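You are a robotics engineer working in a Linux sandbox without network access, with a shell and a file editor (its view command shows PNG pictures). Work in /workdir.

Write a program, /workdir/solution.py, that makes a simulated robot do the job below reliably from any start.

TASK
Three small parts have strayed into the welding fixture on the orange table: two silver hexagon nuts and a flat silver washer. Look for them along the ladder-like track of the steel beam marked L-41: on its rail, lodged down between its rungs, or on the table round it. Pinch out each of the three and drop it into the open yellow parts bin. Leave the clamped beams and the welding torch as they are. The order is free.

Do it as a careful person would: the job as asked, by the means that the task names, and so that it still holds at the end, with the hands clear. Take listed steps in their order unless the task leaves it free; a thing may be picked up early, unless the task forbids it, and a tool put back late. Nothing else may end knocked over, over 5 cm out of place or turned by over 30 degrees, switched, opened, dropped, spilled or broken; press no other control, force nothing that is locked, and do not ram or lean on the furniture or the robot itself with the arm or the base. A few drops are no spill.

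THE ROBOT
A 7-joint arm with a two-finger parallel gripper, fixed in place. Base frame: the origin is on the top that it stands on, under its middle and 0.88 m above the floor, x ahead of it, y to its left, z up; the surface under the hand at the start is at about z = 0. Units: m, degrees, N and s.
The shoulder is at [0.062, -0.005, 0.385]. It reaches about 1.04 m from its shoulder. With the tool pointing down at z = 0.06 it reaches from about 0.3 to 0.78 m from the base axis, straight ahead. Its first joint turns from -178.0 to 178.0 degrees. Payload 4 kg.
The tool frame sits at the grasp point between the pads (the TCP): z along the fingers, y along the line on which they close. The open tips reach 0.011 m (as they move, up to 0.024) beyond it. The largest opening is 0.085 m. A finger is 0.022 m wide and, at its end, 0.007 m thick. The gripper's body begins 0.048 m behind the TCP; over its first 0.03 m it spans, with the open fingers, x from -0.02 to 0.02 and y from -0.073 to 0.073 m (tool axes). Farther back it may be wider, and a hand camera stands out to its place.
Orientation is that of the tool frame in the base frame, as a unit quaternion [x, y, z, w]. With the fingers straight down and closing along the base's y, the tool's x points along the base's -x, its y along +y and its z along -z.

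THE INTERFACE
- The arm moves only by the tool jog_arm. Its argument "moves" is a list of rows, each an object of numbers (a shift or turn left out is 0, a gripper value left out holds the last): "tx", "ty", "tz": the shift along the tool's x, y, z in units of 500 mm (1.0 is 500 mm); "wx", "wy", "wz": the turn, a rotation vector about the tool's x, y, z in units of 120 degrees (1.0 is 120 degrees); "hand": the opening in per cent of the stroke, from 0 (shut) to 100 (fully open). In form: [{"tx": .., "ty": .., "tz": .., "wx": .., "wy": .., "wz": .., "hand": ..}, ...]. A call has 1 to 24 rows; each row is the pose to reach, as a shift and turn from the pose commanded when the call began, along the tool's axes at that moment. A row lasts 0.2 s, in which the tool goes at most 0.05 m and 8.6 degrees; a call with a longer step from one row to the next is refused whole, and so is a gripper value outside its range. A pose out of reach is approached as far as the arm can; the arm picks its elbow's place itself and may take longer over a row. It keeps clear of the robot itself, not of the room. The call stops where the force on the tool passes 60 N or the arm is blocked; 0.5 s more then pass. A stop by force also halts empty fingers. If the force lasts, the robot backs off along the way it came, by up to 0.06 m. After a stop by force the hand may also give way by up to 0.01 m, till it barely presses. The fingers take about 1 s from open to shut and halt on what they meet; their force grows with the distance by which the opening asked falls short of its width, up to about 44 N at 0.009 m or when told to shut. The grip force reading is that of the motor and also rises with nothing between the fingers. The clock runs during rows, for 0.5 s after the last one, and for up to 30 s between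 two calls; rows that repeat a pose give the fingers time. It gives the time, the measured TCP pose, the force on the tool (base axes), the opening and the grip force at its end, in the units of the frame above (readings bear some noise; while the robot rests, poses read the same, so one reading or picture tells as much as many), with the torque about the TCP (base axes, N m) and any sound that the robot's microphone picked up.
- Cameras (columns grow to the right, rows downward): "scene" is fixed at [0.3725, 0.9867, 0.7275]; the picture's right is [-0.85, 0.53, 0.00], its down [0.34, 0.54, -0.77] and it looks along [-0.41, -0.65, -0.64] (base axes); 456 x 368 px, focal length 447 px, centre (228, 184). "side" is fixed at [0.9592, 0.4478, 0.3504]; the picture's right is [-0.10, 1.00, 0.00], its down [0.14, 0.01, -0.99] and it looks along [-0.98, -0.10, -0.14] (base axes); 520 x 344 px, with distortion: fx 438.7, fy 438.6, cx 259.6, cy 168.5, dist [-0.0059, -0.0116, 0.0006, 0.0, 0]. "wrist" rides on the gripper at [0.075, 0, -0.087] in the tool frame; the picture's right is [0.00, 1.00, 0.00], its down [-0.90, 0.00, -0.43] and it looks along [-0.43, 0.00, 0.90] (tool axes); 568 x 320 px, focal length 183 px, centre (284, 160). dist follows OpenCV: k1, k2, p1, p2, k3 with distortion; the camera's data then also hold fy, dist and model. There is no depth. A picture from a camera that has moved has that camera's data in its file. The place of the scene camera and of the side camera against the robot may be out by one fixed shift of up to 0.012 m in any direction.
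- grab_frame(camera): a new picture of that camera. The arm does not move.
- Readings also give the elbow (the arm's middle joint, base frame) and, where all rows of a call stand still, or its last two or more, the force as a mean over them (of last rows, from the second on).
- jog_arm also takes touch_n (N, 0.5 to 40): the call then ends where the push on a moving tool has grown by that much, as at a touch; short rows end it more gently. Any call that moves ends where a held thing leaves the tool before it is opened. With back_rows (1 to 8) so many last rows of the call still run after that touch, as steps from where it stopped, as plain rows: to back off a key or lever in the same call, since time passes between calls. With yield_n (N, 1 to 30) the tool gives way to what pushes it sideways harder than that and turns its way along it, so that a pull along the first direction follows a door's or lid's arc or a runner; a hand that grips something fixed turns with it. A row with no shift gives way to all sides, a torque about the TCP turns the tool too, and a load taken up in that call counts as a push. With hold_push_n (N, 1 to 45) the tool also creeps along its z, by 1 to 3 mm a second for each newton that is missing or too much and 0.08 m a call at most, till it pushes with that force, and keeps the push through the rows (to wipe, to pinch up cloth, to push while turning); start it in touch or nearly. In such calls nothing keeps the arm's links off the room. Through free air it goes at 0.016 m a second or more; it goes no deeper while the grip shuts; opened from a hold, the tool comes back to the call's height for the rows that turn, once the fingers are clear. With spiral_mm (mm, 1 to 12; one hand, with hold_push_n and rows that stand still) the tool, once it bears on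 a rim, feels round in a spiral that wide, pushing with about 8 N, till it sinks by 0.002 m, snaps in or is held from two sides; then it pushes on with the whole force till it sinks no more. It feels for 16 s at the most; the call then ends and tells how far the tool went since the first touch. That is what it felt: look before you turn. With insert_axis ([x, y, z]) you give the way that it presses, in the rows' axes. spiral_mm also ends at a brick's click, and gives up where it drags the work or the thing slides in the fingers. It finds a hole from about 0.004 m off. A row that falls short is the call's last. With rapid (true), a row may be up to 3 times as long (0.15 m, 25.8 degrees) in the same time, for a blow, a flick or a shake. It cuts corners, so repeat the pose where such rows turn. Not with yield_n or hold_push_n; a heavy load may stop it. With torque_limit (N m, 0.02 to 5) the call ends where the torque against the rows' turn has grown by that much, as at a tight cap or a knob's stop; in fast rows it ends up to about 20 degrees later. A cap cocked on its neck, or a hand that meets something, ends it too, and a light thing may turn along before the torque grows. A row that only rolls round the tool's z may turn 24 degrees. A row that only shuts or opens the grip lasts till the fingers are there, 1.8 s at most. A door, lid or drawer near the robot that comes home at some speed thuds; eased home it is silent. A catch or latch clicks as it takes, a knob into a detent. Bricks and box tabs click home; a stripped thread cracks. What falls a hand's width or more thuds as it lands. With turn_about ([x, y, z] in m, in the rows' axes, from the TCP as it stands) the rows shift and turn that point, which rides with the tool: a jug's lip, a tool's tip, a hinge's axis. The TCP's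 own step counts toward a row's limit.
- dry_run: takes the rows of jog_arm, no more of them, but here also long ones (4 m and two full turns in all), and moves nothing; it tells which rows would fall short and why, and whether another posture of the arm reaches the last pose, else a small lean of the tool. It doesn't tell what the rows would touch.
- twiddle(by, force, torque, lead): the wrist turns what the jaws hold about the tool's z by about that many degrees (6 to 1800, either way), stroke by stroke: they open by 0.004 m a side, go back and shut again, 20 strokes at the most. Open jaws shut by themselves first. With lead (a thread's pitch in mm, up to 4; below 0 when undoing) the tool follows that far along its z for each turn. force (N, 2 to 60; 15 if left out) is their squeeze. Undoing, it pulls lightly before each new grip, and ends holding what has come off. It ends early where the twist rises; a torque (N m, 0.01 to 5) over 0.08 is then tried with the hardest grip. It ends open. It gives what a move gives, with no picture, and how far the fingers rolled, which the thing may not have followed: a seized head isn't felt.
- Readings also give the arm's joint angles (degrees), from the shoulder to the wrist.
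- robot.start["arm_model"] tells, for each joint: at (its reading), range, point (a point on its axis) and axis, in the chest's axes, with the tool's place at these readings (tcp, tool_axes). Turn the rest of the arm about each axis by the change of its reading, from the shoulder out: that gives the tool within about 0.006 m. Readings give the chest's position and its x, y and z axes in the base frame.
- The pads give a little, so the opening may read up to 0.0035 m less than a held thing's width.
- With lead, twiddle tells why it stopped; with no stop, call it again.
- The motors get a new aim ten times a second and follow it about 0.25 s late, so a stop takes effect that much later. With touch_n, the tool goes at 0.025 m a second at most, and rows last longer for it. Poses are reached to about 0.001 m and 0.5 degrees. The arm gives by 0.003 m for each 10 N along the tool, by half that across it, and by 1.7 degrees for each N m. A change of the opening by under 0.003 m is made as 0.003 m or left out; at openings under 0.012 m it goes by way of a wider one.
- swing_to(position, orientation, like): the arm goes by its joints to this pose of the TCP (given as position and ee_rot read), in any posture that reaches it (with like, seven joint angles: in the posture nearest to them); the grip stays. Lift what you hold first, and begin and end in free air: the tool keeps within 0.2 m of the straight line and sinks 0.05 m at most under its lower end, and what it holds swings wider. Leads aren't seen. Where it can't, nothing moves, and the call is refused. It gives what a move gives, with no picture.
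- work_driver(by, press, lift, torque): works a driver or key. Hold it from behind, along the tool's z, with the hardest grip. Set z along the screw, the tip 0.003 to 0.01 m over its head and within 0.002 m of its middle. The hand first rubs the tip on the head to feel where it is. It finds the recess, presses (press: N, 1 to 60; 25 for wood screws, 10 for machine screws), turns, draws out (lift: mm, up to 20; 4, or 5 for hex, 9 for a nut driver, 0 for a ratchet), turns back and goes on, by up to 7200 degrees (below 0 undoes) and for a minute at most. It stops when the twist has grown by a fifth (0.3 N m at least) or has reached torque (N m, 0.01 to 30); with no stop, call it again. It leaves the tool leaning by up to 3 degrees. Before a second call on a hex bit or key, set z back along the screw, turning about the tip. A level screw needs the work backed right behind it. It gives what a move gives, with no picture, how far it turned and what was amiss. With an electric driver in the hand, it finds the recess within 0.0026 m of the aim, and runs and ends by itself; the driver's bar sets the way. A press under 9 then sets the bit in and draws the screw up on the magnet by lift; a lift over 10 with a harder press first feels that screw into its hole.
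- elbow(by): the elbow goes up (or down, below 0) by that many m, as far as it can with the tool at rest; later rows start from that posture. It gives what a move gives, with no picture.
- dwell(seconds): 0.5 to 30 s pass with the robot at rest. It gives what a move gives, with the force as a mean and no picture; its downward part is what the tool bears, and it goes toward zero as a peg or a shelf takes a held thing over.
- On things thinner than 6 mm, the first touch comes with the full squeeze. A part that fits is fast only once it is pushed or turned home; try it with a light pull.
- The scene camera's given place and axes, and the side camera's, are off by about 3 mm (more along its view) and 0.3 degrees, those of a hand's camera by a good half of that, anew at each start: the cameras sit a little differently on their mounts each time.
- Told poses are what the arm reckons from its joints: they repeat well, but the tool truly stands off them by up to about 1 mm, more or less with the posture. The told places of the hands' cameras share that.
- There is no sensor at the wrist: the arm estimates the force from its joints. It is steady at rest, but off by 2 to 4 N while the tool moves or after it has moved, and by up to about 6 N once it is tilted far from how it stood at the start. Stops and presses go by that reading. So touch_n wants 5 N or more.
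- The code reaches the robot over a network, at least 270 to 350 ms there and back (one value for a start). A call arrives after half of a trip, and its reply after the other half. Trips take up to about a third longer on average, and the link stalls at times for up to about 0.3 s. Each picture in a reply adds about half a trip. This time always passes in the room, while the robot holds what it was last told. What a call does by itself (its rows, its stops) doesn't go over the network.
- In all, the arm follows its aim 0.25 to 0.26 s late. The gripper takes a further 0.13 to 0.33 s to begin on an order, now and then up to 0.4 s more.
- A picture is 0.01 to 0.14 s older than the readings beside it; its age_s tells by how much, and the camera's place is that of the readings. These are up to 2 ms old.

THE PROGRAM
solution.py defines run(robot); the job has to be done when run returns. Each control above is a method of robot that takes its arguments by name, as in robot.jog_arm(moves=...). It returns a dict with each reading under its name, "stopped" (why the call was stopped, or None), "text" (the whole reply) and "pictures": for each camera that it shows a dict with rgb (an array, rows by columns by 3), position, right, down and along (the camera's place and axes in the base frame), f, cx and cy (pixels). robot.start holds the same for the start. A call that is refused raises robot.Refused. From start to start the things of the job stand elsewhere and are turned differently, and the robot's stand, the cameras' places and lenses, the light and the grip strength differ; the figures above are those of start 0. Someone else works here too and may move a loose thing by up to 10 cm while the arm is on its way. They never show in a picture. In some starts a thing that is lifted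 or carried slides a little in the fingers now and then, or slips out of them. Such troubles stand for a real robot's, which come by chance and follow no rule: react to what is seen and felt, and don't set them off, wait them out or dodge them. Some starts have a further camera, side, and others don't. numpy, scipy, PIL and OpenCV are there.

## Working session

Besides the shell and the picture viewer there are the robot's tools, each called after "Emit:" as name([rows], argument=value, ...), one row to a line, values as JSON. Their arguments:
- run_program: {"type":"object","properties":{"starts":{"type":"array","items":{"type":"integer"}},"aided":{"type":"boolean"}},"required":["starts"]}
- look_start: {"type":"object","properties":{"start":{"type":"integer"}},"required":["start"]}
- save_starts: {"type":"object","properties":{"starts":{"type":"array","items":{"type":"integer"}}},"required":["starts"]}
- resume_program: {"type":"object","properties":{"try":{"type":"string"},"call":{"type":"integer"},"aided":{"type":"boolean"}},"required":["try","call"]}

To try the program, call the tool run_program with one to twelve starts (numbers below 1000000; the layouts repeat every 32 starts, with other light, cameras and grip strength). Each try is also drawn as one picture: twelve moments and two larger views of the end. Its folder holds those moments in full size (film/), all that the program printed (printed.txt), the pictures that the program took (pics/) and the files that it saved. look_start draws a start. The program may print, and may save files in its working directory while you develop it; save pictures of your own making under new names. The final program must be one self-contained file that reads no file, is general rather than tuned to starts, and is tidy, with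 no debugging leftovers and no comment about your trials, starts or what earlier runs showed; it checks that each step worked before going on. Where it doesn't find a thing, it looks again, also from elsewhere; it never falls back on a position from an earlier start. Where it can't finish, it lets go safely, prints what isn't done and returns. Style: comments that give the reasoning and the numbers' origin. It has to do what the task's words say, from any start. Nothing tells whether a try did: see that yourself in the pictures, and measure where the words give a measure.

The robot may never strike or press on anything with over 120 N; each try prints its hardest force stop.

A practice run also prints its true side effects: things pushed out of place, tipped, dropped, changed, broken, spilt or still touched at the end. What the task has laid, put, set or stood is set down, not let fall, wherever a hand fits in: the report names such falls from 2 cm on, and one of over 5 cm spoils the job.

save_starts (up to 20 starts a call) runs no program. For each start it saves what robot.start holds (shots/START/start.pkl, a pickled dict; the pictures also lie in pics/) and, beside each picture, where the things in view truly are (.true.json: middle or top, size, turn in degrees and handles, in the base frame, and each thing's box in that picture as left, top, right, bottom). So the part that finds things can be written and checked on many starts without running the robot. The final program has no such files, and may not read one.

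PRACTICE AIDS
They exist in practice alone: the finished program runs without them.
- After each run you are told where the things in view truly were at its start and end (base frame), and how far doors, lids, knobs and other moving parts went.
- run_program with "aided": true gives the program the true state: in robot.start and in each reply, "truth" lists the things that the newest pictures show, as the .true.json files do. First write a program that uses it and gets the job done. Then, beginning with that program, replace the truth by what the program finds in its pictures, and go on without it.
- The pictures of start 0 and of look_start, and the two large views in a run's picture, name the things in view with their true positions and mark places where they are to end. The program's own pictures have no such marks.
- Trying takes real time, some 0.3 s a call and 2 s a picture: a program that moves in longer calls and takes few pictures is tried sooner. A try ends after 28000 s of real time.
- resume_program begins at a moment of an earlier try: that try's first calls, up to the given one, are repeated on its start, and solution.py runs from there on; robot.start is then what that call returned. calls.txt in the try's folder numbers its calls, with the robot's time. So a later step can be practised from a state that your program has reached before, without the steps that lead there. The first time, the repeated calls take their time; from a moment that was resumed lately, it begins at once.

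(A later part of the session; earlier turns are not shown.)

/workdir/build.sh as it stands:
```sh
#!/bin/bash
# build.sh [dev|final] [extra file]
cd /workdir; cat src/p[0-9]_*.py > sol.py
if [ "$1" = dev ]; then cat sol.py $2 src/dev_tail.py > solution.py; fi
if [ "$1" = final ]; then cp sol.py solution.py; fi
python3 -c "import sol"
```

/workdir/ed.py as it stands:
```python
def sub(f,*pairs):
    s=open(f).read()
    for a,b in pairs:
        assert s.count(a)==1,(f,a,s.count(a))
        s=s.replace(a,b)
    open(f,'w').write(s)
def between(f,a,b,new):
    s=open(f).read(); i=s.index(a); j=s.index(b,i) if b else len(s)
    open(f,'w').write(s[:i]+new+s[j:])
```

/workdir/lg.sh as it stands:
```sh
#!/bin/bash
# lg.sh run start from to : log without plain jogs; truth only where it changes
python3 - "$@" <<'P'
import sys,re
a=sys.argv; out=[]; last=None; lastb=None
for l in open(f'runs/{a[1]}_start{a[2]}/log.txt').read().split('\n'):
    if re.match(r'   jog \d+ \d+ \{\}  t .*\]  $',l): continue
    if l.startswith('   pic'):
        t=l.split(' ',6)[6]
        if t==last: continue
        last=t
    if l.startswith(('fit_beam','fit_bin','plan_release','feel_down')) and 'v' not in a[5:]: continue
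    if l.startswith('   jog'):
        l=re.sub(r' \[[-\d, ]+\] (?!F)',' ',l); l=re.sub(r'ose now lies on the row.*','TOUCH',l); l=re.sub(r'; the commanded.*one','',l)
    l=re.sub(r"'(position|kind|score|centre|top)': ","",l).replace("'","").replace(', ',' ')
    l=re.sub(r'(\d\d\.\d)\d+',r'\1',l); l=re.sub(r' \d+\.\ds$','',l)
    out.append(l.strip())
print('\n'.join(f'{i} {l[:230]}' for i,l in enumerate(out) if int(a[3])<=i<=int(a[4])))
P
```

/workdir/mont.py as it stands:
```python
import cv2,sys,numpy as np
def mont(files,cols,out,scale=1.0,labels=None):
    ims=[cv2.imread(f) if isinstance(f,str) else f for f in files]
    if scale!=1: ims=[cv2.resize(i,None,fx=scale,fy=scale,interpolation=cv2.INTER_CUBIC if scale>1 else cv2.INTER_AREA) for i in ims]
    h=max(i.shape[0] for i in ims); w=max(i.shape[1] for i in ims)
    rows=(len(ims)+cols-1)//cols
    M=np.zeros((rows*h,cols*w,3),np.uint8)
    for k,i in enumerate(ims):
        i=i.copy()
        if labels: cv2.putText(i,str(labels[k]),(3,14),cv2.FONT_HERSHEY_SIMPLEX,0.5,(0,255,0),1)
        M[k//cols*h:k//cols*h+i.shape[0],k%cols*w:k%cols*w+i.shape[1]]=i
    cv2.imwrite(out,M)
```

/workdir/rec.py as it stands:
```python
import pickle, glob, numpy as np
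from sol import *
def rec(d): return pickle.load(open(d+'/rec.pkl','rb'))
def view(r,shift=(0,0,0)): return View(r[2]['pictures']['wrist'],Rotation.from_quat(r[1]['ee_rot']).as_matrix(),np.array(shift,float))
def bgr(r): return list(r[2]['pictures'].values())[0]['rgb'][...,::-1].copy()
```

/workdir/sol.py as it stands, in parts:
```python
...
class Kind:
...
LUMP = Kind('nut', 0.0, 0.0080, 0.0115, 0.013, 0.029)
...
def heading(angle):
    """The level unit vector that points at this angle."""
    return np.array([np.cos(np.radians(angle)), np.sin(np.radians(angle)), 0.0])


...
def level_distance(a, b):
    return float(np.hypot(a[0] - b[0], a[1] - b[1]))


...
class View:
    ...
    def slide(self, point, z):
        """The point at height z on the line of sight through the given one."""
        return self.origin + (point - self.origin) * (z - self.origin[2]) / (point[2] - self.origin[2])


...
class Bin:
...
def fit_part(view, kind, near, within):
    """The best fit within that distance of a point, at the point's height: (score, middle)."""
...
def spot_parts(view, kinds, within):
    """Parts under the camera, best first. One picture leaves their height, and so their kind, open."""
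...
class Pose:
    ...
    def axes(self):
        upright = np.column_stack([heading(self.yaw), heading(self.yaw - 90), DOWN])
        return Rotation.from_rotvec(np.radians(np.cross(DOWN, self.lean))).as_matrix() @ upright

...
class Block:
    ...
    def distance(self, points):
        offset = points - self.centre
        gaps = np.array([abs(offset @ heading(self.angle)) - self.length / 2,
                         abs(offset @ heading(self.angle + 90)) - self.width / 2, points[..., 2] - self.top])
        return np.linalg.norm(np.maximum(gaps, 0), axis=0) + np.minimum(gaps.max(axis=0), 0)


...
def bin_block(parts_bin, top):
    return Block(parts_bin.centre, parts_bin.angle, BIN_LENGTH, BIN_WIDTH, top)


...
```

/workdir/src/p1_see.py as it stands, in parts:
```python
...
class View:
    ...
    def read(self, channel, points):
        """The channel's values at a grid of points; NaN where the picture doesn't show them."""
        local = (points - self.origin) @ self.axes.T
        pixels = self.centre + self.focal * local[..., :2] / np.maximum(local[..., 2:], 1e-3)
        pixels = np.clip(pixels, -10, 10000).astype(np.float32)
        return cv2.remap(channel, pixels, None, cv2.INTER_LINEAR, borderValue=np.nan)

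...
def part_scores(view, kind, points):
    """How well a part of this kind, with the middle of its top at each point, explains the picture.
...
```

```bash
cd /workdir; cat > t5.py <<'E'
from rec import *
from mont import mont
import sys
# crops of every picture (camera within 0.13) of a nut that is not flat or lies low outside the bin
ims=[];lab=[]
for d in sorted(glob.glob(f'runs/{sys.argv[1]}_*')):
    R=rec(d); seen={}
    for i,r in enumerate(R):
        T=r[2].get('truth',[]); v=view(r)
        for t in T:
            c=np.array(t['centre'])
            if t['name']!='nut' or not 20<t.get('tilt',0)<160 or 'look_from' not in r[0] or 'bin' in r[0]: continue
            b=[x for x in T if x['name']=='parts bin']
            if b and level_distance(b[0]['centre'],c)<0.1 and c[2]>0.01: continue
            if level_distance(v.origin,c)>0.13: continue
            k=tuple(np.round(c,2)); seen[k]=seen.get(k,0)+1
            if seen[k]>5: continue
            l=v.axes@(c-v.origin); u=v.centre+v.focal*l[:2]/l[2]
            im=cv2.getRectSubPix(bgr(r),(40,40),tuple(map(float,u)))
            s,p=fit_part(v,LUMP,c+[0,0,0.006],0.008)
            ims.append(cv2.resize(im,None,fx=3,fy=3,interpolation=cv2.INTER_CUBIC)); lab.append('%s#%d %d'%(d.split('start')[1],i,s))
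mont(ims,10,'my/lumps.png',labels=lab); print(len(ims))
E
python3 t5.py 014
```

```text
19
```

View /workdir/my/lumps.png

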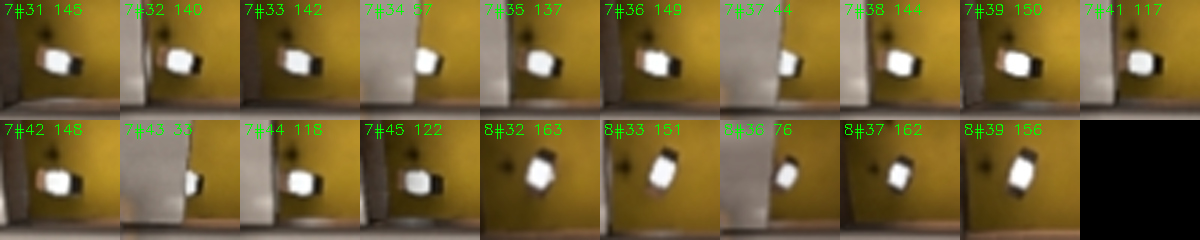

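```bash
cd /workdir; cat > t6.py <<'E'
from rec import *
from mont import mont
import sys,sol
from multiprocessing import Pool
K=Kind('nut',0.0,0.0050,0.0075,0.016,0.029)
def job(d):
    R=rec(d); out=[]
    A='start10' not in d
    for i,r in enumerate(R):
        if 'look_from' not in r[0] or 'bin' in r[0] or 'fixture' in r[0] or i%2: continue
        T=r[2].get('truth',[]); v=view(r)
        for p in spot_parts(v,(K,),0.16):
            x=(v.slide(p.top,0.07)[0] if A else -v.slide(p.top,0.07)[1])
            if p.floor>0.03 and not 0.162<x<0.282: continue
            if p.floor<0.03 and 0.167<x<0.207: continue
            b=[x for x in T if x['name']=='parts bin']
            if b and min(bin_block(Bin(np.array(b[0]['centre'])*[1,1,0],b[0]['yaw']+90,1),0.125).distance(v.slide(p.top,z)) for z in (0.004,0.068,0.124))<0.005: continue
            true=[t for t in T if t['name'] in('nut','washer') and level_distance(v.slide(p.top,t['centre'][2]+0.004),t['centre'])<0.016]
            if true and not 20<true[0]['tilt']<160: continue
            l=v.axes@(p.top-v.origin); u=v.centre+v.focal*l[:2]/l[2]
            out.append((bool(true),p.score,d.split('start')[1],i,p.floor,cv2.getRectSubPix(bgr(r),(40,40),tuple(map(float,u)))))
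    return out
with Pool(8) as P: O=sum(P.map(job,sorted(glob.glob(f'runs/{sys.argv[1]}_*'))),[])
print('true',sorted(int(o[1]) for o in O if o[0] and o[4]<0.03)); F=sorted([o for o in O if not o[0]],key=lambda o:-o[1]); print(len(F),[int(o[1]) for o in F[::10]])
F=F[:240:6]
mont([cv2.resize(o[5],None,fx=3,fy=3,interpolation=cv2.INTER_CUBIC) for o in F],10,'my/lumps.png',labels=['%s#%d %d %s'%(o[2],o[3],o[1],'T' if o[4]>0.03 else '') for o in F])
E
nproc; python3 t6.py 014
```

```text
2
true [48, 50, 52, 81, 99, 167, 176, 188, 194, 201, 203, 203, 206, 209, 209, 211, 214, 216, 216, 217, 225]
389 [159, 134, 114, 106, 101, 97, 94, 91, 88, 83, 80, 77, 75, 70, 66, 59, 57, 55, 55, 53, 52, 51, 51, 51, 50, 50, 49, 49, 48, 48, 47, 47, 47, 46, 46, 46, 45, 45, 45]
```

View /workdir/my/lumps.png

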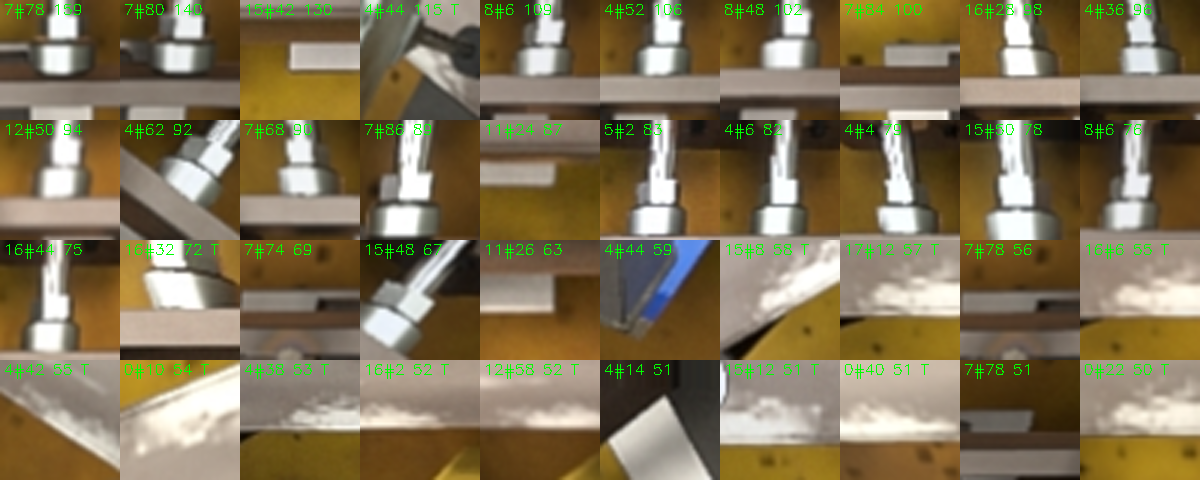

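```bash
cd /workdir; cat > e4.py <<'E'
from ed import *
between('src/p1_see.py','def part_scores','def fit_part','''def part_scores(view, kind, points):
    """How well a part of this kind, with the middle of its top at each point, explains the picture.

    A ring's score is the lesser of two contrasts in grey levels: the top face against the hole, and
    the top face against its surroundings. Both must hold nearly all the way round, which scuffs,
    welds and edges don't manage. A top without a hole must stand out all the way round, as the
    bolts and the plates' ends don't.
    """
    def circle(radius, count=12):
        return np.array([view.read(view.metal, points + radius * heading(angle))
                         for angle in np.arange(count) * 360 / count])

    around = circle(kind.outer + 0.002)
    if not kind.hole:
        return circle(kind.inner / 2, 6).mean(axis=0) - around.max(axis=0)
    face, hole = circle((kind.hole + kind.inner) / 2), circle(0.4 * kind.hole, 4).mean(axis=0)
    score = np.minimum(np.sort(face - around, axis=0)[2], np.sort(face, axis=0)[1] - hole)
    return np.where(np.isnan(around).any(axis=0), np.nan, score)


''')
E
python3 e4.py; ./build.sh; sed -i "s/K=Kind.*/K=Kind('nut',0.0,0.0046,float(sys.argv[2]),0.016,0.029); sol.PART_SEEN=25/; s/F\[::10\]/F[:60:2]/; s/F=F\[:240:6\]/F=F[:40]/" t6.py; python3 t6.py 014 0.006;  python3 t6.py 014 0.0075
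```

```text
true [35, 37, 39, 96, 105, 158, 176, 176, 181, 181, 181, 182, 183, 183, 186, 189, 195, 204, 205, 206, 209]
363 [107, 88, 80, 73, 61, 54, 52, 51, 50, 49, 49, 48, 46, 46, 45, 45, 44, 43, 43, 42, 41, 40, 40, 39, 39, 39, 38, 38, 37, 37]
true [43, 44, 45, 82, 106, 155, 156, 179, 186, 193, 203, 203, 204, 208, 209, 209, 209, 213, 213, 215, 217]
511 [134, 121, 113, 105, 73, 67, 61, 60, 57, 57, 54, 53, 51, 51, 50, 49, 47, 46, 45, 45, 44, 44, 43, 43, 42, 42, 41, 41, 40, 40]
```

View /workdir/my/lumps.png

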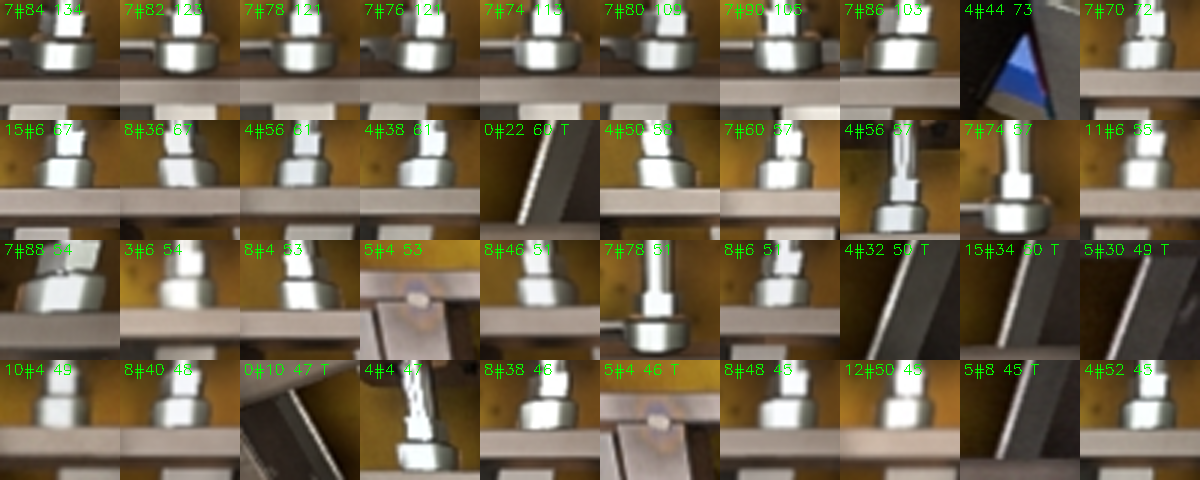

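```bash
cd /workdir; ./lg.sh 014 12 0 200 | grep -E "parts_in|pic|deliver|measure" | cut -c1-170 | tail -22; cat > t7.py <<'E'
from rec import *
R=rec('runs/014_start12'); I=[i for i,r in enumerate(R) if 'into_bin' in r[0]]; print(I)
cv2.imwrite('my/b12.png',np.hstack([cv2.resize(bgr(R[i])[:200,160:410],None,fx=2,fy=2,interpolation=cv2.INTER_CUBIC) for i in I[-2:]]))
E
python3 t7.py
```

```text
22 pic 41 #14 [(nut [0.235 0.4 0.004] 0) (par [0.001 0.765 0.063] 0) (nut [0.202 0.565 0.074] 0) (was [0.009 0.761 0.005] 0)]
23 parts_in_bin [[0.0047 0.7623 0.008]]
25 measure [{nut [0.2054 0.5658 0.0786] 118.7} [-0.0 0.0001]]
31 pic 56 #19 [(nut [0.235 0.4 0.004] 0) (par [0.001 0.765 0.063] 0) (nut [0.202 0.568 0.074] 0) (was [0.009 0.761 0.005] 0)]
32 parts_in_bin [[0.0129 0.7598 0.008]]
34 measure [{nut [0.206 0.5686 0.0779] 117.3} [-0.0 -0.0001]]
40 pic 71 #24 [(nut [0.235 0.4 0.004] 0) (par [0.001 0.765 0.063] 0) (nut [0.205 0.537 0.074] 0) (was [0.009 0.761 0.005] 0)]
41 parts_in_bin [[0.0131 0.76 0.008]]
43 measure [{nut [0.2081 0.5377 0.0799] 101.1} [0.0 0.0]]
49 pick True
50 pic 86 #29 [(nut [0.235 0.4 0.004] 0) (par [0.001 0.765 0.063] 0) (nut [-0.005 0.802 0.156] 16) (was [0.009 0.761 0.005] 0)]
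52 pic 88 #30 [(nut [0.235 0.4 0.004] 0) (par [0.001 0.765 0.063] 0) (nut [-0.007 0.798 0.114] 16) (was [0.009 0.761 0.005] 0)]
55 deliver True
56 pic 93 #31 [(nut [0.235 0.4 0.004] 0) (par [0.001 0.765 0.063] 0) (nut [0.003 0.812 0.012] 90) (was [0.009 0.761 0.005] 0)]
57 parts_in_bin [[-0.0014 0.8143 0.008] [0.0042 0.7622 0.008]]
59 measure [{nut [0.2391 0.4004 0.0091] 168.0} [-0.0 0.0]]
66 pick True
67 pic 109 #36 [(nut [0.032 0.787 0.154] 10) (par [0.001 0.765 0.063] 0) (nut [0.003 0.812 0.012] 90) (was [0.009 0.761 0.005] 0)]
69 pic 111 #37 [(nut [0.032 0.788 0.116] 10) (par [0.001 0.765 0.063] 0) (nut [0.003 0.812 0.012] 90) (was [0.009 0.761 0.005] 0)]
72 deliver True
73 pic 116 #38 [(nut [0.067 0.774 0.008] 0) (par [0.001 0.765 0.063] 0) (nut [0.003 0.812 0.012] 90) (was [0.009 0.761 0.005] 0)]
74 parts_in_bin [[0.0071 0.8128 0.008] [0.0129 0.7601 0.008]]
[2, 14, 19, 24, 31, 38]
```

```bash
cd /workdir; ./lg.sh 014 12 0 21 v | cut -c1-200;  ./lg.sh 014 12 74 100 | cut -c1-160
```

```text
0 pic 3 #0 [(nut [0.235 0.4 0.004] 0) (par [0.001 0.765 0.063] 0) (nut [0.202 0.565 0.074] 0) (was [0.192 0.265 0.071] 0)]
1 fit_bin {[0.0028 0.7678 0.0] angle: 228.0 0.8403}
2 fit_beam {origin: [0.0295 0.7437 0.0] angle: 318.0 0.0776}
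3 fit_beam {origin: [0.2428 0.7678 0.0] angle: 0.0 0.6134}
4 fit_bin {[0.0048 0.7626 0.0] angle: 228.0 0.6367}
5 fit_bin {[0.0046 0.7661 0.0] angle: 228.0 0.6082}
6 fit_bin {[0.0048 0.7626 0.0] angle: 228.0 0.6367}
7 parts_in_bin []
8 fit_beam {origin: [0.2448 0.445 0.0] angle: 0.0 0.6564}
9 sightings [{nut [0.2052 0.5649 0.078] 90.9}]
10 sightings [{nut [0.2389 0.3992 0.008] 113.9} {nut [0.2053 0.5672 0.078] 105.5}]
11 sightings [{nut [0.2393 0.4011 0.008] 135.2} {washer [0.1949 0.2643 0.0725] 119.2} {nut [0.2045 0.5691 0.078] 100.3}]
12 sightings [{nut [0.2391 0.4025 0.008] 116.8} {washer [0.1947 0.2669 0.0725] 98.0}]
13 sightings [{nut [0.2399 0.4022 0.008] 156.4} {washer [0.1967 0.2654 0.0725] 101.4}]
14 measure [{washer [0.1958 0.2657 0.0755] 104.8} [-0.0 -0.0]]
15 fit_beam {origin: [0.2448 0.4444 0.0] angle: 0.0 0.6729}
16 plan_grasp {[0.1958 0.2657 0.0935] yaw: 0.0 lean: [0.0 0.0 0.0]}
17 jog 24 1 {} 32.0 t 45.2 [0.2657 0.2369 0.1836] F [1.3 -0.3 -0.7] 0.0315 0.1
18 jog 27 2 {touch_n: 8}  t 54.0 [0.1959 0.2653 0.1001] F [0.2 -0.8 -1.2] 0.0315 0.0
19 jog 28 12 {touch_n: 5}  t 56.8 [0.1954 0.2659 0.0936] F [1.0 -0.2 -0.2] 0.0315 0.1 TOUCH
20 feel_down True
21 jog 29 1 {} 23.3 t 58.2 [0.1954 0.2657 0.0941] F [0.2 -1.6 1.6] 0.0239 0.7
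74 parts_in_bin [[0.0071 0.8128 0.008] [0.0129 0.7601 0.008]]
75 sightings []
76 sightings []
77 sightings []
78 sightings []
79 sightings []
80 sightings []
81 sightings []
82 sightings []
83 sightings []
84 sightings []
85 sightings [{nut [0.1514 0.158 0.013] 54.3}]
86 sightings []
87 sightings []
88 sightings []
89 sightings []
90 sightings []
91 sightings []
92 sightings [{nut [-0.0558 0.2577 0.013] 46.1}]
93 sightings [{nut [0.1517 0.1606 0.013] 65.4}]
94 sightings []
95 sightings []
96 sightings []
97 sightings []
98 sightings []
99 sightings []
100 sightings [{nut [-0.0558 0.2573 0.013] 47.1}]
```

View /workdir/my/b12.png

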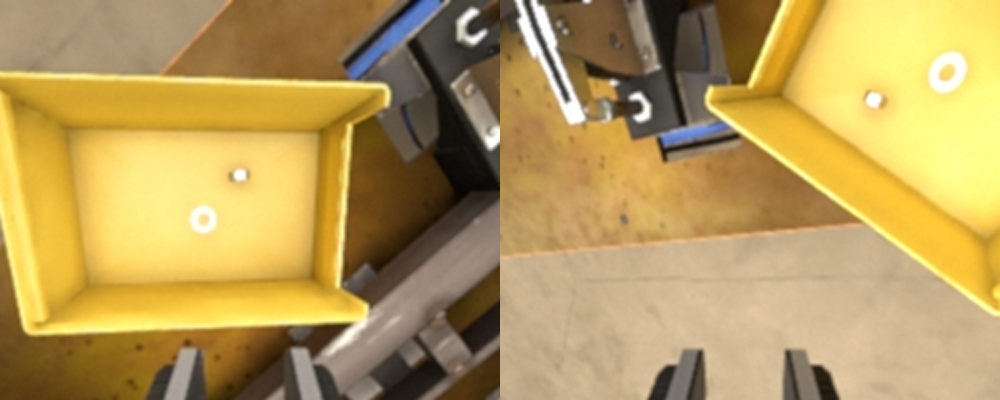

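```bash
cd /workdir; ./lg.sh 014 7 0 60 | grep -B7 -A3 "pick False" | cut -c1-180; echo; ./lg.sh 014 11 0 100 | grep -B7 -A3 "pick False" | cut -c1-180
```

```text
21 parts_in_bin [[-0.0108 0.7659 0.008]]
22 sightings [{nut [0.2019 0.5653 0.078] 112.3} {nut [0.2259 0.4441 0.078] 52.9}]
23 measure [{nut [0.2012 0.5657 0.076] 115.1} [-0.0001 -0.0]]
24 plan_grasp {[0.2012 0.5657 0.0939] yaw: 0.0 lean: [0.0 0.0 0.0]}
25 jog 46 1 {} 27.0 t 86.0 [0.1271 0.6103 0.1834] F [1.0 -2.6 0.5] 0.0267 0.0
26 jog 49 2 {touch_n: 8}  t 91.6 [0.2019 0.5663 0.1016] F [0.6 -0.1 2.4] 0.0267 0.0
27 jog 50 13 {touch_n: 5}  t 93.8 [0.202 0.5674 0.1015] F [-1.1 -1.9 3.2] 0.0267 0.1 TOUCH
28 pick False
29 pic 53 #19 [(nut [0.235 0.4 0.004] 0) (par [-0.006 0.746 0.063] 0) (nut [0.19 0.594 0.074] 0) (was [-0.01 0.766 0.005] 0)]
30 sightings [{nut [0.1894 0.5939 0.078] 121.3} {nut [0.2254 0.4451 0.078] 47.8}]
31 measure [{nut [0.1902 0.5941 0.0759] 117.0} [0.0 0.0]]

23 measure [{nut [0.202 0.5654 0.0781] 123.9} [0.0 -0.0001]]
24 plan_grasp {[0.202 0.5654 0.0939] yaw: 0.0 lean: [0.0 0.0 0.0]}
25 jog 48 1 {} 27.0 t 94.2 [0.128 0.6102 0.182] F [-0.2 -1.7 -0.1] 0.0267 0.0
26 jog 51 2 {touch_n: 8}  t 99.9 [0.2019 0.5657 0.1001] F [0.5 -0.6 0.3] 0.0267 0.1
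27 jog 52 12 {touch_n: 5}  t 103.0 [0.2022 0.5661 0.0938] F [0.0 -0.2 0.1] 0.0267 0.1 TOUCH
28 jog 53 1 {} 0.0 t 104.6 [0.2022 0.5661 0.0938] F [0.0 -0.8 0.2] 0.0 17.7
29 jog 54 1 {} 27.0 t 106.3 [0.2022 0.5661 0.0938] F [0.1 -0.8 -0.4] 0.0267 0.0
30 pick False
31 pic 57 #19 [(nut [0.235 0.4 0.004] 0) (par [0.022 0.607 0.063] 0) (nut [0.187 0.615 0.074] 0) (was [0.022 0.607 0.005] 0)]
32 sightings [{nut [0.1861 0.6148 0.078] 132.6} {nut [0.2257 0.4444 0.078] 45.0} {nut [0.2221 0.6976 0.083] 97.0}]
33 measure [{nut [0.1869 0.6146 0.0785] 132.3} [-0.0 0.0]]
--
40 pic 71 #23 [(nut [0.235 0.4 0.004] 0) (par [0.022 0.607 0.063] 0) (nut [0.109 0.674 0.004] 0) (was [0.022 0.607 0.005] 0)]
41 parts_in_bin [[0.0218 0.6069 0.008]]
42 sightings [{nut [0.1093 0.6734 0.008] 176.9}]
43 measure [{nut [0.1095 0.6737 0.0076] 187.4} [-0.0 0.0001]]
44 plan_grasp {[0.1124 0.6745 0.0239] yaw: 15.0 lean: [0.0 0.0 0.0]}
45 jog 78 1 {} 27.0 t 140.8 [0.0345 0.725 0.1826] F [0.5 -0.2 0.9] 0.0267 0.1
46 jog 82 3 {touch_n: 8}  t 148.8 [0.1128 0.6756 0.0414] F [0.8 -0.2 2.0] 0.0267 0.1 TOUCH
47 pick False
48 pic 85 #28 [(nut [0.235 0.4 0.004] 0) (par [0.022 0.608 0.063] 0) (nut [0.109 0.674 0.004] 0) (was [0.022 0.608 0.005] 0)]
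49 sightings [{nut [0.1094 0.6738 0.008] 190.4} {nut [0.1562 0.7506 0.013] 69.0}]
50 measure [{nut [0.1093 0.6736 0.0079] 180.9} [-0.0 -0.0001]]
```

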